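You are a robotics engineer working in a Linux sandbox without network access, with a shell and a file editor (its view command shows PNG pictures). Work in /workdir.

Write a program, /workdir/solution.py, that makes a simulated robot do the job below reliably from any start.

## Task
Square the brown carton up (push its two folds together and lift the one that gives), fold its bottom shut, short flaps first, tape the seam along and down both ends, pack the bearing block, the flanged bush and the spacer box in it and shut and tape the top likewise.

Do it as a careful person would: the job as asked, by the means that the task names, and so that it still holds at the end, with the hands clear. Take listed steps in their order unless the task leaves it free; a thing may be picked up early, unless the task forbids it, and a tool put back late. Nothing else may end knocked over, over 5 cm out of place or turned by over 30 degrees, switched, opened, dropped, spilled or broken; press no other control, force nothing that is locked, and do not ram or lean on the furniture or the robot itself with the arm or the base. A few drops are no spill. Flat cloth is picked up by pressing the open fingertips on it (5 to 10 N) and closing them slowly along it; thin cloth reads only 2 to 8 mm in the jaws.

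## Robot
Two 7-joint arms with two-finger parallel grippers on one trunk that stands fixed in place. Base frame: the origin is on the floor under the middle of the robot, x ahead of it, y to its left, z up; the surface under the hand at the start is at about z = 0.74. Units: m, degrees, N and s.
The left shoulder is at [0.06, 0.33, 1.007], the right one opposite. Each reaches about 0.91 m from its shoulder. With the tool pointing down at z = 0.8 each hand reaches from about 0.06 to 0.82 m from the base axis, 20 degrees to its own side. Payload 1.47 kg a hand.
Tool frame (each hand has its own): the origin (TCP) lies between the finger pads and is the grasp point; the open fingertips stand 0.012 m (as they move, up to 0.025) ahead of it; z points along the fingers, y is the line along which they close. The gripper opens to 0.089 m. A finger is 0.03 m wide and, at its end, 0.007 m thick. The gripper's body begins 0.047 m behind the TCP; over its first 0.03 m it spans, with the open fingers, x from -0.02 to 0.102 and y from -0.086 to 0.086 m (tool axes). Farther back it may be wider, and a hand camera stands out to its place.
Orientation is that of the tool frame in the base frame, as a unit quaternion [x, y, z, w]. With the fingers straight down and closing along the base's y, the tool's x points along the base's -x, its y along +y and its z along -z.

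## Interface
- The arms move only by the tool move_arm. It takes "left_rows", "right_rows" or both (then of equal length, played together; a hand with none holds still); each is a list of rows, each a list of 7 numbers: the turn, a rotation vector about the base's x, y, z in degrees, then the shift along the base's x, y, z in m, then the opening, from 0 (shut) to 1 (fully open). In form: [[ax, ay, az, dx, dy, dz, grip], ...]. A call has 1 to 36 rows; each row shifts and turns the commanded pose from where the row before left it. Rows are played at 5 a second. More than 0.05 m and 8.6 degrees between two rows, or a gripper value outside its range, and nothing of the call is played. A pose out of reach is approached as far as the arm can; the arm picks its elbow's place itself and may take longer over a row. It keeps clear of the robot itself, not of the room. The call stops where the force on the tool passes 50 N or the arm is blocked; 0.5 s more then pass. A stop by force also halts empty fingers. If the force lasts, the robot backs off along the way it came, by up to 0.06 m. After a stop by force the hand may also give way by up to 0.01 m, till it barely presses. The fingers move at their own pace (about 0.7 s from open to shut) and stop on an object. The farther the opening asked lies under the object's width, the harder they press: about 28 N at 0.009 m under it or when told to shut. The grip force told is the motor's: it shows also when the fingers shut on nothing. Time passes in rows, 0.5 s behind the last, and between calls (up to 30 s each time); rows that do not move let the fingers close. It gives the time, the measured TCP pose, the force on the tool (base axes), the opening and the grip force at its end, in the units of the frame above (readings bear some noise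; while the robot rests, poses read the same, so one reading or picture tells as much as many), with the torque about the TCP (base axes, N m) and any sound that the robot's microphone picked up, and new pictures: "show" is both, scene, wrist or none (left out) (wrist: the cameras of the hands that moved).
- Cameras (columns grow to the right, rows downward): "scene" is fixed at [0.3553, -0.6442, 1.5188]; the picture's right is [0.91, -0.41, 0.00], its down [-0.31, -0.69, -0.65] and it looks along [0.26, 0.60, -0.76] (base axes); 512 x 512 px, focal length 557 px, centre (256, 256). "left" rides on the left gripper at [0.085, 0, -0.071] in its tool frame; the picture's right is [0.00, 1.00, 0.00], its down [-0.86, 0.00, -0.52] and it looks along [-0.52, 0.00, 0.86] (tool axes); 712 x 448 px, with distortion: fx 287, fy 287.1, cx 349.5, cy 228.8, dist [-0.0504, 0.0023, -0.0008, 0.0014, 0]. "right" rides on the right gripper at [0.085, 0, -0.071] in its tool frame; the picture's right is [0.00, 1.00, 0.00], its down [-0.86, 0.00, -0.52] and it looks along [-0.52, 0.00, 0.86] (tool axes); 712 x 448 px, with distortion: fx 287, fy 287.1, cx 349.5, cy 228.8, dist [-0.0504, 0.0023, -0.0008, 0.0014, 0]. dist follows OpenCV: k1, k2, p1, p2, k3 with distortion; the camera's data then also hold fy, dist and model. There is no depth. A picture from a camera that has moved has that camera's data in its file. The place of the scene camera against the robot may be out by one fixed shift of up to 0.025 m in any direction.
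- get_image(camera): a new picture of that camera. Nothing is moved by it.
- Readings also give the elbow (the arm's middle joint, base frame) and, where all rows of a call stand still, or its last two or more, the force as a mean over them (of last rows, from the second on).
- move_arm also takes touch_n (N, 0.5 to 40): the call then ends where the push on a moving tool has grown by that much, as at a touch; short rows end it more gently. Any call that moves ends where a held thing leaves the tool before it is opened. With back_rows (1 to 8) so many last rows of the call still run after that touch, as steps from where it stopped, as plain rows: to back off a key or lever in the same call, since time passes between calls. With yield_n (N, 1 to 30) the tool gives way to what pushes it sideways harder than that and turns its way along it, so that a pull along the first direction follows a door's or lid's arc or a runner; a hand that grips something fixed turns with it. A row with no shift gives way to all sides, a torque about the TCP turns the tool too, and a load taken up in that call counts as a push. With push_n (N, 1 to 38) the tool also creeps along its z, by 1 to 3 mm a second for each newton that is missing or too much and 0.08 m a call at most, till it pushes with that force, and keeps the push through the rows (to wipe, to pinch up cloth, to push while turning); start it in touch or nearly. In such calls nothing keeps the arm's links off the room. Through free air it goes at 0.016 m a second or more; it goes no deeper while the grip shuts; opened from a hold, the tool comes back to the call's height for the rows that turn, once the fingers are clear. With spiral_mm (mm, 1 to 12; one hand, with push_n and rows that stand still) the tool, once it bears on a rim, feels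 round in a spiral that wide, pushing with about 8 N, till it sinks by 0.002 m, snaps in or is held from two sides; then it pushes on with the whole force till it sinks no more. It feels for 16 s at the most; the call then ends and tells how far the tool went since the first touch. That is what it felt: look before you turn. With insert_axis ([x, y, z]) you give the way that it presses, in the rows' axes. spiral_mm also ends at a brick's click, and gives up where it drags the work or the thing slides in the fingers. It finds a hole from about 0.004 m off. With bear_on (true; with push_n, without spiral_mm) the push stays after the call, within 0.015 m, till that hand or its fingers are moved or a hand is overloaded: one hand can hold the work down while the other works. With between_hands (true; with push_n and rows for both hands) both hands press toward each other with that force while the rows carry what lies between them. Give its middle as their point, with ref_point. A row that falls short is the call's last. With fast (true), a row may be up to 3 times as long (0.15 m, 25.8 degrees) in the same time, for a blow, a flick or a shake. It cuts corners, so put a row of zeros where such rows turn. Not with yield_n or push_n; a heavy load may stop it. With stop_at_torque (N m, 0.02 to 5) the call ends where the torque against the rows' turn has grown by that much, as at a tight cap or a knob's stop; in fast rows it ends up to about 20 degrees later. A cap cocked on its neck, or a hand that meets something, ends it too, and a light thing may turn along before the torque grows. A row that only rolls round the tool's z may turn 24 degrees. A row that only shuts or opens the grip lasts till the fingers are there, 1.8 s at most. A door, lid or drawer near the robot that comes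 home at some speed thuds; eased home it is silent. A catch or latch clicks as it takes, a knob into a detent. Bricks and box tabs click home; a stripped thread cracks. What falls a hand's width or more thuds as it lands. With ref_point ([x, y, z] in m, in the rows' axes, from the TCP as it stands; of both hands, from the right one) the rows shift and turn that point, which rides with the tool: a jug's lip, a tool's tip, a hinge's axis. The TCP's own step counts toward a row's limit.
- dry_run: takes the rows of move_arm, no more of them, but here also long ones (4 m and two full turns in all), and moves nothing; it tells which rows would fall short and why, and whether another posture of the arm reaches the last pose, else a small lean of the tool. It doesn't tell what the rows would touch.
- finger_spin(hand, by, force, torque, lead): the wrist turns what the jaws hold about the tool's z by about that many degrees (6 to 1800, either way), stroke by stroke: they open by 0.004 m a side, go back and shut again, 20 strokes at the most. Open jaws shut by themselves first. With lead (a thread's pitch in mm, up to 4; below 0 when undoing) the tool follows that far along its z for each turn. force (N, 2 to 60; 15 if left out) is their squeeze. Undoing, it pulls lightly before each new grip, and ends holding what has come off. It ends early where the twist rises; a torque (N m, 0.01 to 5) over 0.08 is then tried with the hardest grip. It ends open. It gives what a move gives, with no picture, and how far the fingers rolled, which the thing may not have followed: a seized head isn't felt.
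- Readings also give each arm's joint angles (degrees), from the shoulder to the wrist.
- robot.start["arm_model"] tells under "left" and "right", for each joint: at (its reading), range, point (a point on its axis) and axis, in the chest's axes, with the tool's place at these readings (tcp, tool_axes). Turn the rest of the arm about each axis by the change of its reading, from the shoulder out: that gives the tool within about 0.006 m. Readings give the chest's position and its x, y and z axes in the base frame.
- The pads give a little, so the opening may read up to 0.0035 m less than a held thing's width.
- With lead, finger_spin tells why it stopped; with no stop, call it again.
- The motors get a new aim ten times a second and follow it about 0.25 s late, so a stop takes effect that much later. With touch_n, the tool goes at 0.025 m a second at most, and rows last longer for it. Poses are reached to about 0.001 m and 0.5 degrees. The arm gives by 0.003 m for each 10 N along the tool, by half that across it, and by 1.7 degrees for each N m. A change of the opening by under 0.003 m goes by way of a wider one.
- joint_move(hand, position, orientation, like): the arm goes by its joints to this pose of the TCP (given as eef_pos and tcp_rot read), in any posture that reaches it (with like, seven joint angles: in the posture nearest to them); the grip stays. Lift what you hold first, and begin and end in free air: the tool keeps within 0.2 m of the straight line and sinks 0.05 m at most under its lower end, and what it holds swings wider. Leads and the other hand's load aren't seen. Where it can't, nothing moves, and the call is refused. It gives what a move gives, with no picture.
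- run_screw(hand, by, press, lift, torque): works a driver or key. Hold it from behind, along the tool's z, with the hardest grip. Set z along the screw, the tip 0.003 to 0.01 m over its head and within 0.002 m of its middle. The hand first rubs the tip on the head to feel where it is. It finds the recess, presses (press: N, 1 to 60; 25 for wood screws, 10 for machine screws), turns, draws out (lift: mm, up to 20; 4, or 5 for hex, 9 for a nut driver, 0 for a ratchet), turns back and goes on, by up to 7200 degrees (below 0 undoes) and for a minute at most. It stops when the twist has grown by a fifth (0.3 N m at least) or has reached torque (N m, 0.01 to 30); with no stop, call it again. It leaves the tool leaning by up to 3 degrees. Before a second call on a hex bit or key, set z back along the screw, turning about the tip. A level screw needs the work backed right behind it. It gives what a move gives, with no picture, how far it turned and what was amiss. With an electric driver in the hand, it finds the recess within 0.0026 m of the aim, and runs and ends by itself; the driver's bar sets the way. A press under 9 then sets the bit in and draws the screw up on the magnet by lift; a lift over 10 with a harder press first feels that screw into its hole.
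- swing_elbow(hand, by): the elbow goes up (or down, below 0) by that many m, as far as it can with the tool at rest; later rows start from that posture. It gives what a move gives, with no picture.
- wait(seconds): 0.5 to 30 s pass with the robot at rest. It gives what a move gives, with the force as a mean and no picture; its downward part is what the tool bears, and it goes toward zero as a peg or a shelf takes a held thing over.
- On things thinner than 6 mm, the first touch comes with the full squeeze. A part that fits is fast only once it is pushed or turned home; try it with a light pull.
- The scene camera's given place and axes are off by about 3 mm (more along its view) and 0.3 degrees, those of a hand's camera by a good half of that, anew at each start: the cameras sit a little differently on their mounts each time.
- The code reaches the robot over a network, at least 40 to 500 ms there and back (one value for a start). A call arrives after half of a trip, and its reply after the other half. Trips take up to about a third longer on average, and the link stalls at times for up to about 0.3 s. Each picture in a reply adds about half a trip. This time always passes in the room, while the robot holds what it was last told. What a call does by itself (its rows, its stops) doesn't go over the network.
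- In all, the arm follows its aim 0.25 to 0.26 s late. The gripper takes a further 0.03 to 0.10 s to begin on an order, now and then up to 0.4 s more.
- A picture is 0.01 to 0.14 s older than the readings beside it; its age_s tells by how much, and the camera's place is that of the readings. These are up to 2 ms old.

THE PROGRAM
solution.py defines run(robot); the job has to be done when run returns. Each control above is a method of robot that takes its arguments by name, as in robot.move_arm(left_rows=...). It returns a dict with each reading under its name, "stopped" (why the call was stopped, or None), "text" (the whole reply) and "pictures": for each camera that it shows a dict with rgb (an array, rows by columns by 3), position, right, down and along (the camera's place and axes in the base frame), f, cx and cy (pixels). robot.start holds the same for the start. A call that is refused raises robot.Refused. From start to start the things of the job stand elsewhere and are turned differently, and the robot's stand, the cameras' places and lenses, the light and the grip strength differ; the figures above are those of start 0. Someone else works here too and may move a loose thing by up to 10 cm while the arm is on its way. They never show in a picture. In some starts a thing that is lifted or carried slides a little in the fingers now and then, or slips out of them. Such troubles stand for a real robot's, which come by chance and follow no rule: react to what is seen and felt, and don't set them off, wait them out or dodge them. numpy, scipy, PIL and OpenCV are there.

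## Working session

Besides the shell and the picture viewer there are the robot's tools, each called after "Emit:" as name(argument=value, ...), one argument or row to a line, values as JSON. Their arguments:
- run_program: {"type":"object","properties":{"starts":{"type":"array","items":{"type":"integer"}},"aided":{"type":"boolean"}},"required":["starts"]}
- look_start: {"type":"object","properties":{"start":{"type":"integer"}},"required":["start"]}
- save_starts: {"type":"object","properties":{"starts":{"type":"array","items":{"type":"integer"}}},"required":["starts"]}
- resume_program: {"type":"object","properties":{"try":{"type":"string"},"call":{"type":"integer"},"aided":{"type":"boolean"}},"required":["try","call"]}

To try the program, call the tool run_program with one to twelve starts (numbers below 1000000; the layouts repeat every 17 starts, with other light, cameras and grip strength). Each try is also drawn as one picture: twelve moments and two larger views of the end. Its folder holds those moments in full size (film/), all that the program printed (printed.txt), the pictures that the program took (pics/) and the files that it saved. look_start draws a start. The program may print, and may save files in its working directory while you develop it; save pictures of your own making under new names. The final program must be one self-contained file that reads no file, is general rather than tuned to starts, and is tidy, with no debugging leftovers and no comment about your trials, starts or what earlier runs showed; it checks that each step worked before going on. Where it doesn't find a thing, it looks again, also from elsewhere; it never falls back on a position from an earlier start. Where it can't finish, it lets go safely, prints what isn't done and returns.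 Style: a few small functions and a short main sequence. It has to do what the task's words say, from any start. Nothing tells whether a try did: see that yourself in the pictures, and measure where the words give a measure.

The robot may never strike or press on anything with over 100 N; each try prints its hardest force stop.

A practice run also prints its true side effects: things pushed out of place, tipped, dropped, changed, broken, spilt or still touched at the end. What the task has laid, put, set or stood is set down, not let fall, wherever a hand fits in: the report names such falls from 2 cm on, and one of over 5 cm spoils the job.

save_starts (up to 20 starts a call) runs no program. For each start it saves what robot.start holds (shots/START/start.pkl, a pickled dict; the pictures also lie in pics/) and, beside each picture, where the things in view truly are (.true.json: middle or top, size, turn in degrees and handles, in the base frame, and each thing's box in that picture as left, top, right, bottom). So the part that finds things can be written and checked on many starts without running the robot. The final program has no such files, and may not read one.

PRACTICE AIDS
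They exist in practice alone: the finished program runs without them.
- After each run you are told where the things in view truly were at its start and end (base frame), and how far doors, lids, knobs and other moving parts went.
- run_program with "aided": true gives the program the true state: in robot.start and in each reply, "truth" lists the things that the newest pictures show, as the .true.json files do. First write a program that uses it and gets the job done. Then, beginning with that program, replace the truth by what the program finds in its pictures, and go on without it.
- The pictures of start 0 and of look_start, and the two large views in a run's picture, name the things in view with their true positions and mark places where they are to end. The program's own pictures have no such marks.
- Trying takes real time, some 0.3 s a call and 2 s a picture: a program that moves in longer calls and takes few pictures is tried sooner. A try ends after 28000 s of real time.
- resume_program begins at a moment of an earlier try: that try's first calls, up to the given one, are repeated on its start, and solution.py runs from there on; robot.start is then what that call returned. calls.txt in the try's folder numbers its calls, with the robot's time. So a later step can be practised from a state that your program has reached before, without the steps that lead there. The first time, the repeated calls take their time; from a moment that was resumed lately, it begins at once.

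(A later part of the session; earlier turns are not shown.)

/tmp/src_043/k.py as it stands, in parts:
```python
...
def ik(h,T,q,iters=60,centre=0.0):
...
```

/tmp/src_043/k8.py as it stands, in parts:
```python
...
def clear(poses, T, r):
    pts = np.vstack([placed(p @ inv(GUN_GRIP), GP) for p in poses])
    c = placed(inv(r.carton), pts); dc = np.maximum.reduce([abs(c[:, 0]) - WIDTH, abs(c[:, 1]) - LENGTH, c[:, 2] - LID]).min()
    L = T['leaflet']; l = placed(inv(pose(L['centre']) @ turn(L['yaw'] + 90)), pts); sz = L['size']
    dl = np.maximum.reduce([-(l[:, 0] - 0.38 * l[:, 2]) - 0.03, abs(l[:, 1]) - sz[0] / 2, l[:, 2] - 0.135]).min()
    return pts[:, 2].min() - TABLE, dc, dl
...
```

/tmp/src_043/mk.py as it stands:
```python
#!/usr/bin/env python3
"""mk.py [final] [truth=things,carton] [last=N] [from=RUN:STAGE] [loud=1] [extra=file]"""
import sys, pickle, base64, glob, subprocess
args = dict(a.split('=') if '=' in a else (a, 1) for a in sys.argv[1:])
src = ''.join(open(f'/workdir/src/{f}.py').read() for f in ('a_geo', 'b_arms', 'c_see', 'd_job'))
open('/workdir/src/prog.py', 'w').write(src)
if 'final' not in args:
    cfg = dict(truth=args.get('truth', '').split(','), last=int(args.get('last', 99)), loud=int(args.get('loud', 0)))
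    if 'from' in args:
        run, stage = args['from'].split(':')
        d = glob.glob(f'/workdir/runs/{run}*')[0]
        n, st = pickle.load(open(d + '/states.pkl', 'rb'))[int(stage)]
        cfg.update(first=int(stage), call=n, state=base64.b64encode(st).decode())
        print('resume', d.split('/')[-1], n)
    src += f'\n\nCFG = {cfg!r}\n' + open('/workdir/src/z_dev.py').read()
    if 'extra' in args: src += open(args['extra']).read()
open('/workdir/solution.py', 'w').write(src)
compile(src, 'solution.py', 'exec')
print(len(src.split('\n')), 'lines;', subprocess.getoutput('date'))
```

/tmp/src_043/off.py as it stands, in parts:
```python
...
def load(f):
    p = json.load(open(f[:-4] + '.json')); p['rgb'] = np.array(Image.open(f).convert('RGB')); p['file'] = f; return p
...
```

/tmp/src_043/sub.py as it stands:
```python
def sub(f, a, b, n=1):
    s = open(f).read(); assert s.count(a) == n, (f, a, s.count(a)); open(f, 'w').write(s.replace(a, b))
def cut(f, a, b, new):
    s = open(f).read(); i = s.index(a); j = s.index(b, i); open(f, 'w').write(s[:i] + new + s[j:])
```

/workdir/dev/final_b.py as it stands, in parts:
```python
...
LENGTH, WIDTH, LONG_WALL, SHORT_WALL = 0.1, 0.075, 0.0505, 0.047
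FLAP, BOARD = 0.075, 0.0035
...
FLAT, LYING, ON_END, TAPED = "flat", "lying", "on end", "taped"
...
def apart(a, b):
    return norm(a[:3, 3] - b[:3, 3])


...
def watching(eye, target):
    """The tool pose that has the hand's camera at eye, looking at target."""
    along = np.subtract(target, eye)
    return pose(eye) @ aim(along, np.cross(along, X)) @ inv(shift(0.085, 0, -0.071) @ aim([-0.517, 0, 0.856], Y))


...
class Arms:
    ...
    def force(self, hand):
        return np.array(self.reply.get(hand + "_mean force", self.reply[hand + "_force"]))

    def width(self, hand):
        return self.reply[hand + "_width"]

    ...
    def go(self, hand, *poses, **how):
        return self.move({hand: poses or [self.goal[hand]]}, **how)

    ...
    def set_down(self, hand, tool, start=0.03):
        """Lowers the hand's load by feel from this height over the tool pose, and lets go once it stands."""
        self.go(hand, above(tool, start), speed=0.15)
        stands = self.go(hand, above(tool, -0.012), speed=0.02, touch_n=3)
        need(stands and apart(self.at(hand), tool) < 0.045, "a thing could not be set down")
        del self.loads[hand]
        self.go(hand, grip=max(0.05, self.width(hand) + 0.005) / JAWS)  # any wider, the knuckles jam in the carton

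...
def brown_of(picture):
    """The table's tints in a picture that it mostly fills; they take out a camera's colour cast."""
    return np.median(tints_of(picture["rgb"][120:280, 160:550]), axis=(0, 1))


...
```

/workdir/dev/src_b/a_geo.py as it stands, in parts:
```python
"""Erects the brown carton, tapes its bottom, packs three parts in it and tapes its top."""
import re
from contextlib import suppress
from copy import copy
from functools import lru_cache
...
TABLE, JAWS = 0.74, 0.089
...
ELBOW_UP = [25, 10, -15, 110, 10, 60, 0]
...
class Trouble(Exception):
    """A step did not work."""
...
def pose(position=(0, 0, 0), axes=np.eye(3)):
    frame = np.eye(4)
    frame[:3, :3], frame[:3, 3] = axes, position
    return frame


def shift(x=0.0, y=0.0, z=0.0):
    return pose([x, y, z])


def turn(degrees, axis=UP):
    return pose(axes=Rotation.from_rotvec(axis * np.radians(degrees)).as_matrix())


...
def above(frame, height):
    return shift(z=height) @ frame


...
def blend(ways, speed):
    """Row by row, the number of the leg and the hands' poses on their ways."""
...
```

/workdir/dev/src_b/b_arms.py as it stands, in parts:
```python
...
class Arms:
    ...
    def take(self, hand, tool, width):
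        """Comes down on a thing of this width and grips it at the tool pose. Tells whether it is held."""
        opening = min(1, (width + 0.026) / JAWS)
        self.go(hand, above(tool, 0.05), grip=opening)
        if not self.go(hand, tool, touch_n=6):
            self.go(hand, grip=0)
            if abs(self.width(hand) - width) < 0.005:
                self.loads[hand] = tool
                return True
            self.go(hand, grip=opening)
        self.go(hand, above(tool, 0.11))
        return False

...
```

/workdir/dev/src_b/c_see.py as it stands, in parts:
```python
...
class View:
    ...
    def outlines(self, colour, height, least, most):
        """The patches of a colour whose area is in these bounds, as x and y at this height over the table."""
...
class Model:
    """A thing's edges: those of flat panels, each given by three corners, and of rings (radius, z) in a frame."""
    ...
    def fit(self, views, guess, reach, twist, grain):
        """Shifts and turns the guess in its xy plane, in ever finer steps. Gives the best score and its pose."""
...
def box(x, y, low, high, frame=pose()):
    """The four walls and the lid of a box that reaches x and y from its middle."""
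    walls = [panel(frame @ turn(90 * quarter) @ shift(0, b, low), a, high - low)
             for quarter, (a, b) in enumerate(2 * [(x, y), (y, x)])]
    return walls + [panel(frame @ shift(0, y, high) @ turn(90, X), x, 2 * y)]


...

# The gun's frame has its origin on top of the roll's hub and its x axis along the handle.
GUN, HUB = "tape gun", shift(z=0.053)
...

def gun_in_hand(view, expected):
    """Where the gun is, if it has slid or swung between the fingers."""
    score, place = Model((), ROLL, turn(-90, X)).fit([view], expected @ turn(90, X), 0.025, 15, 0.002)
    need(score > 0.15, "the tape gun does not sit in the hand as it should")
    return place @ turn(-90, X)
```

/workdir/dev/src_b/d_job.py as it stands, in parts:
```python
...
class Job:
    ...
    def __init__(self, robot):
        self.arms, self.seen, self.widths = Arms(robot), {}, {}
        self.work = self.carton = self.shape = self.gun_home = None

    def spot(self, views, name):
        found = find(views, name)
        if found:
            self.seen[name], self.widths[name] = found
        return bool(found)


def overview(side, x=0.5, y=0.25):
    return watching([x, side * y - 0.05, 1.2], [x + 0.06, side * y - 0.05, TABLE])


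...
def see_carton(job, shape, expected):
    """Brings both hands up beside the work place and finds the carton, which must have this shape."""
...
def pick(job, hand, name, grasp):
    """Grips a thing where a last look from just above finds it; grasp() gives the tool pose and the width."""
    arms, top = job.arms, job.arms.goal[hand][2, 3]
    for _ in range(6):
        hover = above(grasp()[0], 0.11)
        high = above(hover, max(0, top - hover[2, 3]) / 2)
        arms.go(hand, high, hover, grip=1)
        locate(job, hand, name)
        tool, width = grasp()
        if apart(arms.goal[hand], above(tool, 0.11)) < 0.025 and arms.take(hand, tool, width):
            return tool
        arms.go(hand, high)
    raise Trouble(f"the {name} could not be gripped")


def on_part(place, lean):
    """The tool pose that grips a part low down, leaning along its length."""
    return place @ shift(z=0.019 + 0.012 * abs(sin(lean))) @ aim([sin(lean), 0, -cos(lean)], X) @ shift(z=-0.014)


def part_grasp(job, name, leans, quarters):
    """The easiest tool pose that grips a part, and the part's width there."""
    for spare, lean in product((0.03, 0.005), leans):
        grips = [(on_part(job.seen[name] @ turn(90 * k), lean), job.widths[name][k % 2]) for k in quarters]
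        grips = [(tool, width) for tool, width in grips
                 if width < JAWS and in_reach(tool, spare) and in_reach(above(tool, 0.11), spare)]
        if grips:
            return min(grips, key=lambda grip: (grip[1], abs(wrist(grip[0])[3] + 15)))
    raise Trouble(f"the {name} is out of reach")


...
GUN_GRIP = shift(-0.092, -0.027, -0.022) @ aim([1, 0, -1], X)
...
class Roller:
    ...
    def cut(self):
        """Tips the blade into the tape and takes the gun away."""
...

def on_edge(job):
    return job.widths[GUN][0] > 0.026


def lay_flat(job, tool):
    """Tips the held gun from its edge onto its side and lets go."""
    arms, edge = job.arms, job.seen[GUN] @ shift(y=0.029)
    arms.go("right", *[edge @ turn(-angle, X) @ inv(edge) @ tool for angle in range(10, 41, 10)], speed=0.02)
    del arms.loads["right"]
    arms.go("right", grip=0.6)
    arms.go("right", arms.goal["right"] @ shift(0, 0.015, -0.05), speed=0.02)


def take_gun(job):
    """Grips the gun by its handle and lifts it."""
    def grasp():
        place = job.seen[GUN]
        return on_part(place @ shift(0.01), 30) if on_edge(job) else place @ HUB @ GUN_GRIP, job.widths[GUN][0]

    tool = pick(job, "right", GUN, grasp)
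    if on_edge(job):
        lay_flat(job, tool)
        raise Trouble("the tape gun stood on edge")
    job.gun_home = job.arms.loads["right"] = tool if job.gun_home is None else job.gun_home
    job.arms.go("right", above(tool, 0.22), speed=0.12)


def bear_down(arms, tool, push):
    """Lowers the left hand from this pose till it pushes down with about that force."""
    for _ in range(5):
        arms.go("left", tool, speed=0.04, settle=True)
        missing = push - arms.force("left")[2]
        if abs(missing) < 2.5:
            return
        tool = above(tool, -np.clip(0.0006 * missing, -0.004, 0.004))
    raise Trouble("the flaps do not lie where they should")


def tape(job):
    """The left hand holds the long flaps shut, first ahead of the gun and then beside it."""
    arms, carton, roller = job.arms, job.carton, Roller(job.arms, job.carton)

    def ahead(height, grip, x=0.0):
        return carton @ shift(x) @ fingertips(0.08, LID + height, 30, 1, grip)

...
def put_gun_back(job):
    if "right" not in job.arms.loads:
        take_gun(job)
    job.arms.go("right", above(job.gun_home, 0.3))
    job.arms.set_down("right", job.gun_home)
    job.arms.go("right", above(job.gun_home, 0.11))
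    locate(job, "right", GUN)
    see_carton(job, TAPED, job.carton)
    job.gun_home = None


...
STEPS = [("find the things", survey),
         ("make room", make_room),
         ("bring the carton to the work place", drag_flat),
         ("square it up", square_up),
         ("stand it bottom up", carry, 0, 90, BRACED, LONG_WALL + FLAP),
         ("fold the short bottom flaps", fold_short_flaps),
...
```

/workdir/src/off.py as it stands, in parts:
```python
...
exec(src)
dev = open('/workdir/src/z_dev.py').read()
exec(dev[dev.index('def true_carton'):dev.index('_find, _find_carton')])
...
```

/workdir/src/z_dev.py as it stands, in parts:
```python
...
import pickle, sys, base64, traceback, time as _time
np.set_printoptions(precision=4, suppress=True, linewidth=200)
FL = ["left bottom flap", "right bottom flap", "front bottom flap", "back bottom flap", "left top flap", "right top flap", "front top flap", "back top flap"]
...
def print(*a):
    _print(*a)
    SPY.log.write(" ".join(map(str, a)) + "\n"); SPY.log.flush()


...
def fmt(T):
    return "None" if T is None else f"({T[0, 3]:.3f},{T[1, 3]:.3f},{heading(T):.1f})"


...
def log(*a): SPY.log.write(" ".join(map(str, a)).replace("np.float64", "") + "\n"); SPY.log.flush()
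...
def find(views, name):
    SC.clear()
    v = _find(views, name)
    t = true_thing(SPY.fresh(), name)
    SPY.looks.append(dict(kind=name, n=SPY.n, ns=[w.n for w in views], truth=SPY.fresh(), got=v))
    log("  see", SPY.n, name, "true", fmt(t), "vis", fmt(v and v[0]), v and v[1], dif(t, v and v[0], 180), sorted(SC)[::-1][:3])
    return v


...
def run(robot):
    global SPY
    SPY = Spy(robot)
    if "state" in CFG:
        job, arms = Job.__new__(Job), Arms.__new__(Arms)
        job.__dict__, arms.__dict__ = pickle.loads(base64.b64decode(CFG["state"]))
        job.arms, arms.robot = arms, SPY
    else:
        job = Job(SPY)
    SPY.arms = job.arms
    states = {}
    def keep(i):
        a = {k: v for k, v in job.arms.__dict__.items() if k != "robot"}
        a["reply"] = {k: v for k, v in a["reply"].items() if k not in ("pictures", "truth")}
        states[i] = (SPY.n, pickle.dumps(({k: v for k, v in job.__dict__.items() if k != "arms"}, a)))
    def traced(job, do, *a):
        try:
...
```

```bash
cd /workdir/src && python3 - <<'EOF'
from sub import *
sub('a_geo.py', 'import re\n', 'import re\nfrom collections import namedtuple\n')
cut('c_see.py', "# The gun's frame has its origin", "def gun_in_hand", '''# A way in which a thing can lie: its model, how far that can be turned,
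# and the thing's width for fingers that close along y and along x.
Lie = namedtuple("Lie", "model twist widths")

# The gun's frame has its origin on top of the roll's hub and its x axis along the handle.
GUN, HUB = "tape gun", shift(z=0.053)
HANDLE = shift(-0.124, -0.027, -0.024)
ROLL = [(0.0135, 0.004), (0.0375, -0.001), (0.0545, -0.001)]
PLATE = box(0.052, 0.031, 0, -0.052, shift(-0.025, -0.015))[4:]
GUN_FLAT = Lie(Model(box(0.064, 0.01, -0.006, 0.014, HANDLE), ROLL, HUB), 66, (0.022, 1))
GUN_REVERSED = Lie(Model(box(0.064, 0.01, -0.006, 0.014, HANDLE), ROLL[1:2], turn(180) @ HUB), 114, (0.022, 1))
GUN_ON_EDGE = Lie(Model(box(0.064, 0.011, -0.015, 0.015, HANDLE), [(0.0545, -0.001), (0.0545, -0.049)],
                        shift(z=0.018) @ turn(-6.4, Y) @ turn(90, X) @ inv(HANDLE), (0, 180)), 180, (0.033, 1))
GUN_PLATE_UP = Lie(Model(box(0.064, 0.01, 0.006, -0.014, HANDLE) + PLATE, [(0.0375, -0.049), (0.0545, -0.049)],
                         shift(0.009, 0, 0.028) @ turn(180, X) @ inv(HANDLE), (20, 160)), 180, (0.022, 1))

BUSH = [(0.0165, 0.03), (0.0115, 0.03), (0.023, 0.005)]
BUSH_UPRIGHT = Lie(Model((), BUSH), 0, (0.033, 0.033))
BUSH_ON_SIDE = Lie(Model((), BUSH, shift(0, 0.015, 0.023) @ turn(104, X)), 180, (0.03, 1))


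def brick(width, height):
    return Lie(Model(box(0.035, width / 2, 0, height)), 90, (width, 0.07))


# Each thing's colour, with the height and the area at which it shows, and the ways in which the thing can lie.
THINGS = {GUN: ("red", 0.05, 0.004, [GUN_FLAT, GUN_REVERSED, GUN_ON_EDGE, GUN_PLATE_UP]),
          "flanged bush": ("brass", 0.015, 0.0012, [BUSH_UPRIGHT, BUSH_ON_SIDE]),
          "bearing block": ("blue", 0.02, 0.003, [brick(0.04, 0.026), brick(0.026, 0.04)]),
          "spacer box": ("white", 0.025, 0.003, [brick(0.045, 0.03), brick(0.03, 0.045)])}


def find(views, name):
    """A thing's place and the way it lies: the best fit at any patch of its colour."""
    colour, height, area, lies = THINGS[name]
    best, found = 0.35, None
    for view in views:
        for outline in view.outlines(colour, height, area / 3, area * 2.5):
            (x, y), _ = cv2.minEnclosingCircle(outline)
            for lie in lies if 0.28 < x < 0.95 and -0.85 < y < 0.75 else ():
                score, place = lie.model.fit([view], shift(x, y, TABLE), 0.017, lie.twist, 0.004)
                if score > best:
                    best, found = score, (place, lie)
    return found


''')
sub('d_job.py', 'self.arms, self.seen, self.widths =', 'self.arms, self.seen, self.lie =')
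sub('d_job.py', 'self.seen[name], self.widths[name] = found', 'self.seen[name], self.lie[name] = found')
sub('d_job.py', 'job.widths[name][k % 2]', 'job.lie[name].widths[k % 2]')
cut('d_job.py', 'def on_edge(job):', 'def bear_down', '''def lay_flat(job, tool):
    """Tips the held gun from its edge onto its plate and lets go."""
    arms, edge = job.arms, job.seen[GUN] @ shift(y=0.029)
    arms.go("right", *[edge @ turn(-angle, X) @ inv(edge) @ tool for angle in range(10, 41, 10)], speed=0.02)
    del arms.loads["right"]
    arms.go("right", grip=0.6)
    arms.go("right", arms.goal["right"] @ shift(0, 0.015, -0.05), speed=0.02)


def turn_round(job, tool):
    end = job.gun_home @ turn(180) @ inv(job.seen[GUN]) @ tool
    job.arms.go("right", above(tool, 0.22), above(end, 0.22), speed=0.12)
    job.arms.set_down("right", end)


def turn_over(job, tool):
    """Lets the gun hang from its handle's end in a loose grip, spins it and lays it down on its plate."""
    end = on_part(pose(job.gun_home[:3, 3]) @ turn(205) @ shift(0.158, 0.027), -20)
    lifted = job.seen[GUN] @ on_part(shift(0.08), 20)
    job.arms.go("right", grip=0.19)
    job.arms.go("right", *[above(way, 0.33) for way in (lifted, on_part(job.gun_home @ shift(-0.1), 55), end)], speed=0.1)
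    job.arms.set_down("right", end)


# For each way in which the gun can lie: how it is gripped, and what sets it right.
GUN_GRIPS = {GUN_FLAT: (HUB @ GUN_GRIP, None),
             GUN_ON_EDGE: (on_part(shift(0.01), 30), lay_flat),
             GUN_REVERSED: (on_part(turn(180) @ shift(-0.095, -0.027), 0), turn_round),
             GUN_PLATE_UP: (on_part(shift(-0.025), 20), turn_over)}


def take_gun(job):
    """Grips the gun by its handle and lifts it."""
    tool = pick(job, "right", GUN, lambda: (job.seen[GUN] @ GUN_GRIPS[job.lie[GUN]][0], job.lie[GUN].widths[0]))
    _, set_right = GUN_GRIPS[job.lie[GUN]]
    if job.gun_home is None:
        job.gun_home = job.seen[GUN]
    if set_right:
        set_right(job, tool)
        raise Trouble("the tape gun did not lie ready to hand")
    job.arms.loads["right"] = job.gun_home @ HUB @ GUN_GRIP
    job.arms.go("right", above(tool, 0.22), speed=0.12)


''')
sub('d_job.py', '''    job.arms.go("right", above(job.gun_home, 0.3))
    job.arms.set_down("right", job.gun_home)
    job.arms.go("right", above(job.gun_home, 0.11))
''', '''    home = job.arms.loads["right"]
    job.arms.go("right", above(home, 0.3))
    job.arms.set_down("right", home)
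    job.arms.go("right", above(home, 0.11))
''')
sub('z_dev.py', 'got=v))\n    log("  see", SPY.n, name, "true", fmt(t), "vis", fmt(v and v[0]), v and v[1],', 'got=v and (v[0], v[1].widths)))\n    log("  see", SPY.n, name, "true", fmt(t), "vis", fmt(v and v[0]), v and f"lie{THINGS[name][3].index(v[1])}",')
sub('z_dev.py', '''        job.arms, arms.robot = arms, SPY
''', '''        job.arms, arms.robot = arms, SPY
        job.lie = {n: THINGS[n][3][getattr(job, "lie", {}).get(n, 0)] for n in THINGS}
''')
sub('z_dev.py', '''{k: v for k, v in job.__dict__.items() if k != "arms"}''', '''{k: v if k != "lie" else {n: THINGS[n][3].index(l) for n, l in v.items()} for k, v in job.__dict__.items() if k != "arms"}''')
EOF
cat > k10.py <<'EOF'
from k import *
def follow(poses,q):
    out=[]
    for leg,(T,) in blend([poses],0.1):
        q,e=ik('right',T,q,iters=20,centre=0.05)
        out.append((leg,e,np.degrees(q)))
    return out
for hx,hy,hh in [(0.631,-0.547,32),(0.822,-0.455,23),(0.756,-0.527,-8),(0.578,-0.348,30),(0.549,-0.53,27),(0.681,-0.573,-11)]:
    home=shift(hx,hy,TABLE)@turn(hh); seen=shift(0.576,-0.74,TABLE)@turn(79)
    tool=seen@on_part(shift(-0.025),20)
    end = on_part(pose(home[:3, 3]) @ turn(205) @ shift(0.158, 0.027), -20)
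    q,e=ik('right',overview(-1),np.radians(ELBOW_UP),centre=0.05)
    o=follow([overview(-1),above(tool,.11),tool]+[above(w,0.33) for w in (seen@on_part(shift(0.08),20),on_part(home@shift(-0.1),55),end)]+[end],q)
    print(hx,hy)
    for leg in range(6):
        r=[x for x in o if x[0]==leg]; print('  ',leg,round(max(x[1] for x in r),4),r[-1][2].round())
EOF
sed -n 31,60p k.py | head -5; python3 k10.py
```

```text
def near(h,T,like,centre=0,tag=''):
    q,e=ik(h,T,np.radians(like),80,centre); F,P,A=K[h].fk(q)
    print(tag,h,np.round(np.degrees(q)).astype(int).tolist(),'err %.3f'%e,'elbow',P[3].round(2),'wrist',P[5].round(2)); return np.degrees(q)
0.631 -0.547
   0 0.0096 [ 128.  -75. -131.   16.  -29.  104. -117.]
   1 0.0042 [ 119.  -80. -124.   34.  -38.   89. -114.]
   2 0.0404 [ 134.  -54. -144.   19.  -11.  117. -104.]
   3 0.5742 [ 169.  -79. -125.   -3.  -36.  156.  -91.]
   4 0.5715 [ 175.  -80. -132.   -3.  -71.  141.   83.]
   5 0.7028 [ 175. -116. -121.   -3.  -55.  148.   60.]
0.822 -0.455
   0 0.0096 [ 128.  -75. -131.   16.  -29.  104. -117.]
   1 0.0042 [ 119.  -80. -124.   34.  -38.   89. -114.]
   2 0.0404 [ 134.  -54. -144.   19.  -11.  117. -104.]
   3 0.5824 [ 175.  -85. -125.   -3.  -28.  138.  -70.]
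   4 0.5782 [ 168.  -66. -122.   -3.  -50.  112.  131.]
   5 0.5959 [ 175. -113. -126.   -3.  -35.  135.   97.]
0.756 -0.527
   0 0.0096 [ 128.  -75. -131.   16.  -29.  104. -117.]
   1 0.0042 [ 119.  -80. -124.   34.  -38.   89. -114.]
   2 0.0404 [ 134.  -54. -144.   19.  -11.  117. -104.]
   3 0.7561 [ 175.  -95. -140.   -3.  -43.  151.  -60.]
   4 0.7461 [ 170.  -72. -129.   -3.  -52.  126.  112.]
   5 0.6476 [ 175. -114. -122.   -3.  -45.  139.   80.]
0.578 -0.348
   0 0.0096 [ 128.  -75. -131.   16.  -29.  104. -117.]
   1 0.0042 [ 119.  -80. -124.   34.  -38.   89. -114.]
   2 0.0404 [ 134.  -54. -144.   19.  -11.  117. -104.]
   3 0.6484 [ 175.  -88. -131.   -3.  -32.  171.  -76.]
   4 0.6458 [ 175.  -92. -157.   -3.  -54.  170.   97.]
   5 0.6951 [ 175. -116. -138.   -3.  -37.  163.   86.]
0.549 -0.53
   0 0.0096 [ 128.  -75. -131.   16.  -29.  104. -117.]
   1 0.0042 [ 119.  -80. -124.   34.  -38.   89. -114.]
   2 0.0404 [ 134.  -54. -144.   19.  -11.  117. -104.]
   3 0.648 [ 172.  -83. -132.   -3.  -44.  167.  -96.]
   4 0.6458 [ 175.  -88. -139.   -3.  -78.  151.   68.]
   5 0.7213 [ 175. -116. -120.   -3.  -60.  152.   49.]
0.681 -0.573
   0 0.0096 [ 128.  -75. -131.   16.  -29.  104. -117.]
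   1 0.0042 [ 119.  -80. -124.   34.  -38.   89. -114.]
   2 0.0404 [ 134.  -54. -144.   19.  -11.  117. -104.]
   3 0.7932 [ 175.  -97. -141.   -3.  -51.  155.  -70.]
   4 0.782 [ 173.  -76. -131.   -3.  -62.  136.   93.]
   5 0.6984 [ 175. -115. -119.   -3.  -53.  143.   64.]
```

```bash
cd /workdir/src && python3 - <<'EOF'
from sub import *
cut('d_job.py', 'def turn_over(job, tool):', '# For each way in which the gun', '''def turn_over(job, tool):
    """Lets the gun swing under its handle's end in a loose grip, then spins it and lays it down on its plate."""
    arms, place = job.arms, shift(job.work[0, 3] - 0.06, job.gun_home[1, 3] - 0.09, TABLE) @ turn(25)
    end = on_part(place @ turn(180), -20)
    arms.go("right", grip=0.2)
    arms.go("right", above(tool, 0.1), above(on_part(place, 0), 0.3), above(on_part(place, 70), 0.3), speed=0.1)
    arms.go("right", grip=0)
    arms.go("right", above(end, 0.3))
    arms.set_down("right", end)


''')
EOF
cat > x5.py <<'EOF'

def probe(job):
    arms = job.arms
    arms.brown = BROWN
    job.work = shift(0.56, 0, TABLE); job.shape = TAPED
    job.carton = job.work @ shift(z=LONG_WALL + FLAP) @ turn(68)
    job.gun_home = job.seen[GUN] = shift(0.633, -0.547, TABLE) @ turn(33); job.lie[GUN] = GUN_FLAT
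    see_carton(job, TAPED, job.carton)
def grab(job):
    pick(job, "right", GUN, lambda: (job.seen[GUN] @ GUN_GRIPS[job.lie[GUN]][0], job.lie[GUN].widths[0]))
def trial(job):
    arms, place = job.arms, shift(job.work[0, 3] - 0.06, job.gun_home[1, 3] - 0.09, TABLE) @ turn(25)
    tool = arms.goal["right"]; arms.loads.clear()
    def go(*a, **k):
        arms.go("right", *a, settle=True, **k); print(arms.force("right").round(1), arms.reply["right_torque"], arms.width("right"), arms.reply["right_finger_force"]); SPY.get_image(camera="left")
    arms.go("left", watching([0.72, 0.0, 1.15], [0.55, -0.6, 0.9]))
    end = on_part(place @ turn(180), -20)
    go(above(tool, 0.06))
    go(grip=0.2)
    go(above(tool, 0.1))
    go(above(on_part(place, 0), 0.3), speed=0.1)
    go(above(on_part(place, 70), 0.3))
    go(grip=0)
    go(above(end, 0.3))
    go(above(end, 0.03), speed=0.1)
    go(above(end, -0.01), touch_n=3)
    go(grip=0.5)
    go(above(end, 0.15))
STEPS[:] = [("probe", probe), ("grab", grab), ("trial", trial)]
EOF
python3 - <<'EOF'
from off import *
P='/workdir/runs/051_start204/pics/'
b={h:brown_of(load(P+f)).tolist() for h,f in (('left','005_left.png'),('right','006_right.png'))}
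open('x5.py','a').write(f'BROWN = {{h: np.float32(v) for h, v in {b!r}.items()}}\n')
EOF
./mk.py extra=x5.py
```

```text
1230 lines; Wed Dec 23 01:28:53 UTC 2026
```

Emit:
resume_program(
  try="051_start204",
  call=215,
)

```text
start 204: the program ran to its end; ended at 1183 s after 620 calls; force stops 0; side effects: none; picture: runs/052_start204/film.png
truly, at the start (base frame, m): brown carton middle [0.596, -0.143, 0.742], turned -96.0 degrees; bearing block middle [0.726, 0.14, 0.753], turned -59.0 degrees; brown carton inside top [0.552, -0.138, 0.818], turned -96.0 degrees; flanged bush middle [0.668, 0.048, 0.755], turned 69.0 degrees; spacer box middle [0.49, 0.099, 0.755], turned -81.0 degrees; brown carton back bottom flap middle [0.492, -0.283, 0.751], turned to 0.0 degrees (shut 90.0, open 0.0); brown carton back wall middle [0.581, -0.292, 0.751], turned to 178.0 degrees (shut 90.0, open 0.0); brown carton front bottom flap middle [0.508, -0.134, 0.742], turned to 0.0 degrees (shut 90.0, open 0.0); brown carton left bottom flap middle [0.514, -0.109, 0.748], turned to 0.0 degrees (shut 90.0, open 0.0); brown carton left wall middle [0.599, -0.118, 0.748], turned to 2.0 degrees (shut 90.0, open 0.0); brown carton back top flap middle [0.669, -0.301, 0.751], turned to 0.0 degrees (shut 90.0, open 0.0); brown carton front top flap middle [0.684, -0.152, 0.742], turned to 0.0 degrees (shut 90.0, open 0.0); brown carton left top flap middle [0.683, -0.126, 0.748], turned to 0.0 degrees (shut 90.0, open 0.0); leaflet middle [0.864, -0.205, 0.873], turned -86.0 degrees; red tape gun middle [0.606, -0.577, 0.769], turned 33.0 degrees
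truly, at the end (base frame, m): brown carton middle [0.536, -0.071, 0.866], turned -21.0 degrees; bearing block middle [0.64, 0.362, 0.753], turned -60.0 degrees; brown carton inside top [0.564, 0.0, 0.911], turned -21.0 degrees; spacer box middle [0.499, 0.361, 0.755], turned -81.0 degrees; red tape gun middle [0.612, -0.649, 0.767], turned 80.0 degrees; brown carton back bottom flap middle [0.58, 0.036, 0.917], turned to 90.2 degrees (shut 90.0, open 0.0); brown carton left bottom flap middle [0.505, 0.022, 0.913], turned to 89.9 degrees (shut 90.0, open 0.0); brown carton back wall middle [0.593, 0.071, 0.866], turned to 90.7 degrees (shut 90.0, open 0.0); brown carton left wall middle [0.47, 0.037, 0.866], turned to 89.3 degrees (shut 90.0, open 0.0); brown carton front bottom flap middle [0.55, -0.036, 0.917], turned to 90.2 degrees (shut 90.0, open 0.0); brown carton right bottom flap middle [0.624, -0.023, 0.913], turned to 89.9 degrees (shut 90.0, open 0.0); brown carton right wall middle [0.66, -0.037, 0.866], turned to 89.3 degrees (shut 90.0, open 0.0); brown carton back top flap middle [0.593, 0.071, 0.778], turned to 1.0 degrees (shut 90.0, open 0.0); brown carton left top flap middle [0.47, 0.037, 0.782], turned to 0.0 degrees (shut 90.0, open 0.0)
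truly, parts that move: brown carton back bottom flap turns from 90 (shut) to 0 (open) degrees: 0 at the start, -1.5 to 90.3 on the way, 90.2 at the end; brown carton back wall turns from 90 (shut) to 0 (open) degrees: 178 at the start, 68.9 to 178 on the way, 90.7 at the end; brown carton front bottom flap turns from 90 (shut) to 0 (open) degrees: 0 at the start, -1.5 to 90.3 on the way, 90.2 at the end; brown carton left bottom flap turns from 90 (shut) to 0 (open) degrees: 0 at the start, 0 to 118 on the way, 89.9 at the end; brown carton left wall turns from 90 (shut) to 0 (open) degrees: 2 at the start, 2 to 111.1 on the way, 89.3 at the end; brown carton back top flap turns from 90 (shut) to 0 (open) degrees: 0 at the start, -0.7 to 3.7 on the way, 1 at the end; brown carton front top flap turns from 90 (shut) to 0 (open) degrees: 0 at the start, -0.9 to 2.5 on the way, 0.7 at the end; brown carton left top flap turns from 90 (shut) to 0 (open) degrees: 0 at the start, 0 to 0 on the way, 0 at the end
solution.py:1102: RuntimeWarning: Mean of empty slice.
  R = Rotation.align_vectors(Q - Q.mean(0), P - P.mean(0))[0].as_matrix()
  ret = ret.dtype.type(ret / rcount)
TROUBLE 68 grab Trouble('the tape gun could not be gripped') ['grab:1209', 'pick:546']
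TROUBLE 146 grab Trouble('the tape gun could not be gripped') ['grab:1209', 'pick:546']
TROUBLE 224 grab Trouble('the tape gun could not be gripped') ['grab:1209', 'pick:546']
TROUBLE 302 grab Trouble('the tape gun could not be gripped') ['grab:1209', 'pick:546']
TROUBLE 380 grab Trouble('the tape gun could not be gripped') ['grab:1209', 'pick:546']
TROUBLE 458 grab Trouble('the tape gun could not be gripped') ['grab:1209', 'pick:546']
TROUBLE 536 grab Trouble('the tape gun could not be gripped') ['grab:1209', 'pick:546']
TROUBLE 614 grab Trouble('the tape gun could not be gripped') ['grab:1209', 'pick:546']
GAVE UP 1 grab the tape gun could not be gripped
```

```bash
cd /workdir && sed -n 8,42p runs/052_start204/log.txt | cut -c1-200; ls runs/052_start204/pics | grep png | head -12 | xargs
```

```text
  carton 6 taped: score 0.38 off plan [2.0,-8.0,0.5] 
S1 grab call 6 t=467 work (0.560,0.000,0.0)
7 t=473 move_ grab:1209/pick:540 |r p=[0.572,-0.619,0.881] e=[2,0,0],0 F=[1.1,0.8,-0.1] w=88.8/0.2 J=[-18,26,-29,108,70,61,-120]
8 t=474 move_ pick:541/locate:492 |r p=[0.573,-0.619,0.882] e=[2,1,1],0 F=[0.1,-0.2,-0.2] w=88.8/0.0 J=[-18,26,-29,108,70,61,-120]
9 t=474 get_i pick:541/locate:492
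  see 9 tape gun true None vis None None n/a []
10 t=477 move_ pick:541/locate:496 |r p=[0.478,-0.352,1.09] e=[0,-2,-1],0 F=[-0.3,0.0,0.1] w=88.8/0.0 J=[-18,-40,12,146,20,35,-17]
11 t=478 move_ pick:541/locate:497 |r p=[0.478,-0.351,1.09] e=[0,-1,-1],0 F=[-0.2,-0.1,-0.1] w=88.8/0.1 J=[-18,-40,12,146,20,36,-18]
12 t=478 get_i pick:541/locate:497
  see 12 tape gun true None vis (0.577,-0.741,79.7) lie3 n/a [0.49, 0.32, 0.23]
13 t=482 move_ grab:1209/pick:545 |r p=[0.572,-0.619,0.994] e=[2,1,-1],0 F=[-0.9,0.2,-1.2] w=88.8/0.0 J=[-11,17,-37,104,61,68,-107]
14 t=485 move_ grab:1209/pick:540 |r p=[0.572,-0.74,0.997] e=[0,31,111],10 F=[0.4,-0.9,-0.2] w=88.8/0.1 J=[-42,61,-27,21,46,109,-117] ERR ERR TEXT ['right hand out of reach, approached as far as the a
15 t=486 wait grab:1209/pick:540
16 t=487 move_ grab:1209/pick:540 |l p=[0.515,0.21,1.108] e=[0,0,0],0 F=[-0.1,0.0,0.2] w=88.8/0.0 J=[2,-24,2,131,43,48,-10]
17 t=489 move_ grab:1209/pick:540 |r p=[0.569,-0.758,0.923] e=[-3,12,37],4 F=[-0.2,-1.5,-0.2] w=88.8/0.1 J=[-47,64,0,26,18,100,-122] ERR ERR TEXT ['right hand out of reach, approached as far as the ar
18 t=490 wait grab:1209/pick:540
19 t=491 move_ grab:1209/pick:540 |l p=[0.515,0.21,1.108] e=[0,0,0],0 F=[0.2,0.4,-0.0] w=88.8/0.1 J=[2,-24,2,131,43,48,-10]
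20 t=493 move_ pick:541/locate:492 |r p=[0.569,-0.758,0.922] e=[0,0,-1],0 F=[-0.2,0.0,-0.1] w=88.8/0.1 J=[-47,65,0,24,18,101,-122]
21 t=493 get_i pick:541/locate:492
  see 21 tape gun true None vis (0.579,-0.740,80.8) lie3 n/a [0.46, 0.26, 0.23]
22 t=495 move_ grab:1209/pick:545 |r p=[0.569,-0.758,0.924] e=[-2,13,-74],3 F=[0.5,-0.3,0.1] w=88.8/0.1 J=[-47,65,0,24,18,101,-122] ERR ERR TEXT ['right hand out of reach, approached as far as the arm
23 t=496 wait grab:1209/pick:545
24 t=497 move_ grab:1209/pick:545 |l p=[0.515,0.21,1.108] e=[0,0,0],0 F=[-0.3,-0.0,-0.3] w=88.8/0.1 J=[2,-24,2,131,43,48,-10]
25 t=498 move_ grab:1209/pick:540 |r p=[0.569,-0.758,0.925] e=[-5,12,39],4 F=[0.5,-0.3,-0.4] w=88.8/0.0 J=[-47,65,0,24,18,101,-122] ERR ERR TEXT ['right hand out of reach, approached as far as the arm
26 t=500 wait grab:1209/pick:540
27 t=500 move_ grab:1209/pick:540 |l p=[0.515,0.21,1.108] e=[0,0,0],0 F=[0.4,-0.2,-0.1] w=88.8/0.1 J=[2,-24,2,131,43,48,-10]
28 t=501 move_ grab:1209/pick:540 |r p=[0.568,-0.758,0.922] e=[-6,11,36],4 F=[0.2,0.2,-0.1] w=88.8/0.1 J=[-47,68,2,18,17,103,-121] ERR ERR TEXT ['right hand out of reach, approached as far as the arm 
29 t=503 wait grab:1209/pick:540
30 t=504 move_ grab:1209/pick:540 |l p=[0.515,0.21,1.108] e=[0,0,0],0 F=[0.1,0.4,0.1] w=88.8/0.0 J=[2,-24,2,131,43,48,-10]
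31 t=504 move_ pick:541/locate:492 |r p=[0.568,-0.758,0.921] e=[0,0,0],0 F=[0.0,0.2,0.4] w=88.8/0.1 J=[-47,68,2,19,17,103,-121]
32 t=504 get_i pick:541/locate:492
  see 32 tape gun true None vis (0.578,-0.740,80.8) lie3 n/a [0.45, 0.28, 0.2]
33 t=507 move_ grab:1209/pick:545 |r p=[0.567,-0.758,0.924] e=[-7,12,-74],4 F=[0.9,0.3,-0.2] w=88.8/0.1 J=[-47,66,1,21,17,103,-122] ERR ERR TEXT ['right hand out of reach, approached as far as the arm
34 t=508 wait grab:1209/pick:545
35 t=509 move_ grab:1209/pick:545 |l p=[0.515,0.21,1.108] e=[0,0,0],0 F=[0.2,0.0,0.1] w=88.8/0.0 J=[2,-24,2,131,43,48,-10]
261_left.png 262_right.png 266_right.png 269_right.png 278_right.png 290_right.png 301_right.png 313_right.png 324_right.png 339_left.png 340_right.png 348_right.png
```

```bash
cd /workdir/src && python3 - <<'EOF'
from sub import *
sub('d_job.py','on_part(shift(-0.025), 20)','on_part(shift(-0.025), 5)')
sub('z_dev.py','np.set_printoptions(precision=4','import warnings; warnings.simplefilter("ignore")\nnp.set_printoptions(precision=4')
sub('z_dev.py','''            raise
''','''            if CFG.get("once"): raise SystemError
            raise
''')
sub('mk.py',"loud=int(args.get('loud', 0))","once=int(args.get('once', 0))")
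EOF
./mk.py extra=x5.py once=1
```

```text
1232 lines; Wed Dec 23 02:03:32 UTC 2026
```

Emit:
resume_program(
  try="051_start204",
  call=215,
)

```text
start 204: the program ran to its end; ended at 558 s after 51 calls; force stops 0; side effects: none; picture: runs/053_start204/film.png
truly, at the start (base frame, m): brown carton middle [0.596, -0.143, 0.742], turned -96.0 degrees; bearing block middle [0.726, 0.14, 0.753], turned -59.0 degrees; brown carton inside top [0.552, -0.138, 0.818], turned -96.0 degrees; flanged bush middle [0.668, 0.048, 0.755], turned 69.0 degrees; spacer box middle [0.49, 0.099, 0.755], turned -81.0 degrees; brown carton back bottom flap middle [0.492, -0.283, 0.751], turned to 0.0 degrees (shut 90.0, open 0.0); brown carton back wall middle [0.581, -0.292, 0.751], turned to 178.0 degrees (shut 90.0, open 0.0); brown carton front bottom flap middle [0.508, -0.134, 0.742], turned to 0.0 degrees (shut 90.0, open 0.0); brown carton left bottom flap middle [0.514, -0.109, 0.748], turned to 0.0 degrees (shut 90.0, open 0.0); brown carton left wall middle [0.599, -0.118, 0.748], turned to 2.0 degrees (shut 90.0, open 0.0); brown carton back top flap middle [0.669, -0.301, 0.751], turned to 0.0 degrees (shut 90.0, open 0.0); brown carton front top flap middle [0.684, -0.152, 0.742], turned to 0.0 degrees (shut 90.0, open 0.0); brown carton left top flap middle [0.683, -0.126, 0.748], turned to 0.0 degrees (shut 90.0, open 0.0); leaflet middle [0.864, -0.205, 0.873], turned -86.0 degrees; red tape gun middle [0.606, -0.577, 0.769], turned 33.0 degrees
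truly, at the end (base frame, m): brown carton middle [0.536, -0.071, 0.866], turned -21.0 degrees; bearing block middle [0.64, 0.362, 0.753], turned -60.0 degrees; brown carton inside top [0.564, 0.0, 0.911], turned -21.0 degrees; spacer box middle [0.499, 0.361, 0.755], turned -81.0 degrees; brown carton back bottom flap middle [0.58, 0.036, 0.917], turned to 90.2 degrees (shut 90.0, open 0.0); red tape gun middle [0.612, -0.649, 0.767], turned 80.0 degrees; brown carton left bottom flap middle [0.505, 0.022, 0.913], turned to 89.9 degrees (shut 90.0, open 0.0); brown carton back wall middle [0.593, 0.071, 0.866], turned to 90.7 degrees (shut 90.0, open 0.0); brown carton left wall middle [0.47, 0.037, 0.866], turned to 89.3 degrees (shut 90.0, open 0.0); brown carton front bottom flap middle [0.55, -0.036, 0.917], turned to 90.2 degrees (shut 90.0, open 0.0); brown carton right bottom flap middle [0.624, -0.023, 0.913], turned to 89.9 degrees (shut 90.0, open 0.0); brown carton back top flap middle [0.593, 0.071, 0.778], turned to 1.0 degrees (shut 90.0, open 0.0); brown carton left top flap middle [0.47, 0.037, 0.782], turned to 0.0 degrees (shut 90.0, open 0.0); brown carton right wall middle [0.66, -0.037, 0.866], turned to 89.3 degrees (shut 90.0, open 0.0)
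truly, parts that move: brown carton back bottom flap turns from 90 (shut) to 0 (open) degrees: 0 at the start, 0 to 90.2 on the way, 90.2 at the end; brown carton back wall turns from 90 (shut) to 0 (open) degrees: 178 at the start, 90.7 to 178 on the way, 90.7 at the end; brown carton front bottom flap turns from 90 (shut) to 0 (open) degrees: 0 at the start, 0 to 90.2 on the way, 90.2 at the end; brown carton left bottom flap turns from 90 (shut) to 0 (open) degrees: 0 at the start, 0 to 89.9 on the way, 89.9 at the end; brown carton left wall turns from 90 (shut) to 0 (open) degrees: 2 at the start, 2 to 89.3 on the way, 89.3 at the end; brown carton back top flap turns from 90 (shut) to 0 (open) degrees: 0 at the start, 0 to 1 on the way, 1 at the end; brown carton front top flap turns from 90 (shut) to 0 (open) degrees: 0 at the start, 0 to 0.7 on the way, 0.7 at the end; brown carton left top flap turns from 90 (shut) to 0 (open) degrees: 0 at the start, 0 to 0 on the way, 0 at the end
TROUBLE 51 grab Trouble('the tape gun could not be gripped') ['grab:1211', 'pick:546']
st):
  File "solution.py", line 1184, in traced
    do(job, *a)
    ~~^^^^^^^^^
  File "solution.py", line 1211, in grab
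    pick(job, "right", GUN, lambda: (job.seen[GUN] @ GUN_GRIPS[job.lie[GUN]][0], job.lie[GUN].widths[0]))
    ~~~~^^^^^^^^^^^^^^^^^^^^^^^^^^^^^^^^^^^^^^^^^^^^^^^^^^^^^^^^^^^^^^^^^^^^^^^^^^^^^^^^^^^^^^^^^^^^^^^^^
  File "solution.py", line 546, in pick
    raise Trouble(f"the {name} could not be gripped")
<run_path>.Trouble: the tape gun could not be gripped

During handling of the above exception, another exception occurred:

Traceback (most recent call last):
  File "solution.py", line 1193, in run
    e = attempt(job, traced, *STEPS[i][1:])
  File "solution.py", line 996, in attempt
    do(job, *arguments)
    ~~^^^^^^^^^^^^^^^^^
  File "solution.py", line 1187, in traced
    if CFG.get("once"): raise SystemError
                        ^^^^^^^^^^^^^^^^^
SystemError
```

```bash
cd /workdir && sed -n 17,40p runs/053_start204/log.txt | grep -v "get_i\|wait" | cut -c1-170; ls runs/053_start204/pics | grep png | head -12 | xargs
```

```text
  see 12 tape gun true None vis (0.577,-0.741,79.3) lie3 n/a [0.49, 0.32, 0.23]
13 t=481 move_ grab:1211/pick:545 |r p=[0.573,-0.62,0.993] e=[2,-1,-2],0 F=[-0.2,-0.4,0.6] w=88.8/0.0 J=[-12,18,-37,103,61,68,-108]
14 t=484 move_ grab:1211/pick:540 |r p=[0.571,-0.764,0.996] e=[0,3,112],2 F=[0.0,-0.8,-0.9] w=88.8/0.1 J=[-37,61,-31,20,33,104,-124] ERR ERR TEXT ['right hand out of reac
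16 t=486 move_ grab:1211/pick:540 |l p=[0.515,0.21,1.108] e=[0,0,0],0 F=[0.1,-0.1,0.1] w=88.8/0.1 J=[2,-24,2,131,43,48,-10]
17 t=488 move_ grab:1211/pick:540 |r p=[0.571,-0.765,0.884] e=[-1,1,0],0 F=[-0.6,-1.0,0.2] w=88.8/0.0 J=[-25,54,-34,56,31,80,-133]
18 t=489 move_ pick:541/locate:492 |r p=[0.571,-0.765,0.884] e=[-1,1,0],0 F=[0.0,0.4,0.1] w=88.8/0.0 J=[-25,54,-34,56,31,80,-133]
  see 19 tape gun true None vis None None n/a [0.25, 0.2, 0.17]
20 t=494 move_ pick:541/locate:496 |r p=[0.478,-0.349,1.091] e=[0,1,-1],0 F=[0.3,-0.1,0.6] w=88.8/0.2 J=[2,-39,-5,147,-3,34,-1]
21 t=494 move_ pick:541/locate:497 |r p=[0.478,-0.349,1.091] e=[1,1,-1],0 F=[-0.2,-0.1,0.4] w=88.8/0.1 J=[2,-39,-5,147,-3,34,-1]
  see 22 tape gun true None vis (0.576,-0.740,79.3) lie3 n/a [0.49, 0.34, 0.23]
23 t=500 move_ grab:1211/pick:545 |r p=[0.572,-0.764,0.996] e=[0,2,-1],1 F=[0.2,-0.4,0.5] w=88.8/0.1 J=[-46,60,19,20,-12,102,-117]
24 t=502 move_ grab:1211/pick:540 |r p=[0.572,-0.763,0.88] e=[0,3,-4],0 F=[-0.2,-0.5,0.0] w=88.8/0.1 J=[-53,50,20,59,-11,75,-115]
25 t=503 move_ pick:541/locate:492 |r p=[0.572,-0.763,0.88] e=[0,3,-4],0 F=[-0.2,-0.1,0.0] w=88.8/0.1 J=[-53,50,20,59,-11,75,-115]
  see 26 tape gun true None vis None None n/a [0.21, 0.2, 0.17]
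27 t=508 move_ pick:541/locate:496 |r p=[0.475,-0.348,1.089] e=[-3,2,-3],0 F=[0.0,0.5,-0.6] w=88.8/0.0 J=[-47,-49,34,144,48,48,-37]
28 t=509 move_ pick:541/locate:497 |r p=[0.476,-0.348,1.089] e=[-2,2,-2],0 F=[0.4,-0.1,-0.0] w=88.8/0.0 J=[-47,-49,34,144,48,48,-38]
  see 29 tape gun true None vis (0.577,-0.740,79.3) lie3 n/a [0.48, 0.34, 0.23]
30 t=514 move_ grab:1211/pick:545 |r p=[0.573,-0.763,0.994] e=[1,3,-2],0 F=[-1.0,0.1,0.3] w=88.8/0.1 J=[-47,58,21,25,-13,100,-116]
31 t=516 move_ grab:1211/pick:540 |r p=[0.572,-0.763,0.882] e=[0,3,-2],0 F=[-0.7,0.0,0.4] w=88.8/0.0 J=[-54,51,22,59,-13,75,-114]
262_left.png 263_right.png 266_right.png 269_right.png 277_right.png 280_right.png 284_right.png 287_right.png 292_right.png 295_right.png 299_right.png 302_right.png
```

```bash
cd /workdir/src && python3 - <<'EOF'
from sub import *
sub('d_job.py','if apart(arms.goal[hand], above(tool, 0.11)) < 0.025','if apart(hover, above(tool, 0.11)) < 0.025')
sub('b_arms.py','self.go(hand, above(tool, 0.05), grip=opening)','self.go(hand, above(tool, 0.1), above(tool, 0.05), grip=opening)')
sub('z_dev.py','[-900:]','[-300:]')
EOF
./mk.py extra=x5.py once=1
```

```text
1232 lines; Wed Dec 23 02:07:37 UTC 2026
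```

Emit:
resume_program(
  try="051_start204",
  call=215,
)

```text
start 204: the program ran to its end; ended at 542 s after 47 calls; force stops 0; side effects: none; picture: runs/054_start204/film.png
truly, at the start (base frame, m): brown carton middle [0.596, -0.143, 0.742], turned -96.0 degrees; bearing block middle [0.726, 0.14, 0.753], turned -59.0 degrees; brown carton inside top [0.552, -0.138, 0.818], turned -96.0 degrees; flanged bush middle [0.668, 0.048, 0.755], turned 69.0 degrees; spacer box middle [0.49, 0.099, 0.755], turned -81.0 degrees; brown carton back bottom flap middle [0.492, -0.283, 0.751], turned to 0.0 degrees (shut 90.0, open 0.0); brown carton back wall middle [0.581, -0.292, 0.751], turned to 178.0 degrees (shut 90.0, open 0.0); brown carton front bottom flap middle [0.508, -0.134, 0.742], turned to 0.0 degrees (shut 90.0, open 0.0); brown carton left bottom flap middle [0.514, -0.109, 0.748], turned to 0.0 degrees (shut 90.0, open 0.0); brown carton left wall middle [0.599, -0.118, 0.748], turned to 2.0 degrees (shut 90.0, open 0.0); brown carton back top flap middle [0.669, -0.301, 0.751], turned to 0.0 degrees (shut 90.0, open 0.0); brown carton front top flap middle [0.684, -0.152, 0.742], turned to 0.0 degrees (shut 90.0, open 0.0); brown carton left top flap middle [0.683, -0.126, 0.748], turned to 0.0 degrees (shut 90.0, open 0.0); leaflet middle [0.864, -0.205, 0.873], turned -86.0 degrees; red tape gun middle [0.606, -0.577, 0.769], turned 33.0 degrees
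truly, at the end (base frame, m): brown carton middle [0.536, -0.071, 0.866], turned -21.0 degrees; bearing block middle [0.64, 0.362, 0.753], turned -60.0 degrees; brown carton inside top [0.564, 0.0, 0.911], turned -21.0 degrees; spacer box middle [0.499, 0.361, 0.755], turned -81.0 degrees; brown carton right bottom flap middle [0.624, -0.023, 0.913], turned to 89.9 degrees (shut 90.0, open 0.0); brown carton front bottom flap middle [0.55, -0.036, 0.917], turned to 90.2 degrees (shut 90.0, open 0.0); red tape gun middle [0.621, -0.563, 0.769], turned 25.0 degrees; brown carton back bottom flap middle [0.58, 0.036, 0.917], turned to 90.2 degrees (shut 90.0, open 0.0); brown carton right wall middle [0.66, -0.037, 0.866], turned to 89.3 degrees (shut 90.0, open 0.0); brown carton left bottom flap middle [0.505, 0.022, 0.913], turned to 89.9 degrees (shut 90.0, open 0.0); brown carton back wall middle [0.593, 0.071, 0.866], turned to 90.7 degrees (shut 90.0, open 0.0); brown carton left wall middle [0.47, 0.037, 0.866], turned to 89.3 degrees (shut 90.0, open 0.0); brown carton right top flap middle [0.66, -0.037, 0.782], turned to -0.0 degrees (shut 90.0, open 0.0); brown carton front top flap middle [0.537, -0.071, 0.778], turned to 0.7 degrees (shut 90.0, open 0.0); leaflet middle [0.864, -0.205, 0.873], turned -86.0 degrees; brown carton back top flap middle [0.593, 0.071, 0.778], turned to 1.0 degrees (shut 90.0, open 0.0)
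truly, parts that move: brown carton back bottom flap turns from 90 (shut) to 0 (open) degrees: 0 at the start, 0 to 90.2 on the way, 90.2 at the end; brown carton back wall turns from 90 (shut) to 0 (open) degrees: 178 at the start, 90.7 to 178 on the way, 90.7 at the end; brown carton front bottom flap turns from 90 (shut) to 0 (open) degrees: 0 at the start, 0 to 90.2 on the way, 90.2 at the end; brown carton left bottom flap turns from 90 (shut) to 0 (open) degrees: 0 at the start, 0 to 89.9 on the way, 89.9 at the end; brown carton left wall turns from 90 (shut) to 0 (open) degrees: 2 at the start, 2 to 89.3 on the way, 89.3 at the end; brown carton back top flap turns from 90 (shut) to 0 (open) degrees: 0 at the start, 0 to 1 on the way, 1 at the end; brown carton front top flap turns from 90 (shut) to 0 (open) degrees: 0 at the start, 0 to 0.7 on the way, 0.7 at the end; brown carton left top flap turns from 90 (shut) to 0 (open) degrees: 0 at the start, 0 to 0 on the way, 0 at the end
[-0.   0.3 -2.9] [-0.36, 0.21, 0.03] 0.022 22.8
[ 0.1  0.1 -2.4] [-0.09, 0.2, -0.02] 0.022 13.2
[ 0.2 -0.1 -2.5] [-0.17, 0.18, 0.04] 0.022 14.0
[-0.4  0.2 -4.1] [-0.03, 0.17, -0.04] 0.022 13.5
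[ 0.1  0.3 -3.9] [-0.05, 0.24, 0.02] 0.022 13.3
[ 0.3  0.2 -3.9] [-0.02, 0.26, 0.02] 0.022 23.3
[ 0.3 -0.3 -4.1] [-0.19, 0.2, 0.01] 0.022 22.5
[-0.6 -0.8 -0.5] [-0.04, -0.39, -0.11] 0.022 21.9
[ 0.1 -0.7  0.3] [-0.14, 0.21, 0.03] 0.022 22.5
[-0.1 -0.1 -0.2] [0.0, 0.06, -0.02] 0.045 0.1
[0.1 0.1 0.1] [-0.01, 0.02, 0.0] 0.045 0.0
DONE call 47 t=541
```

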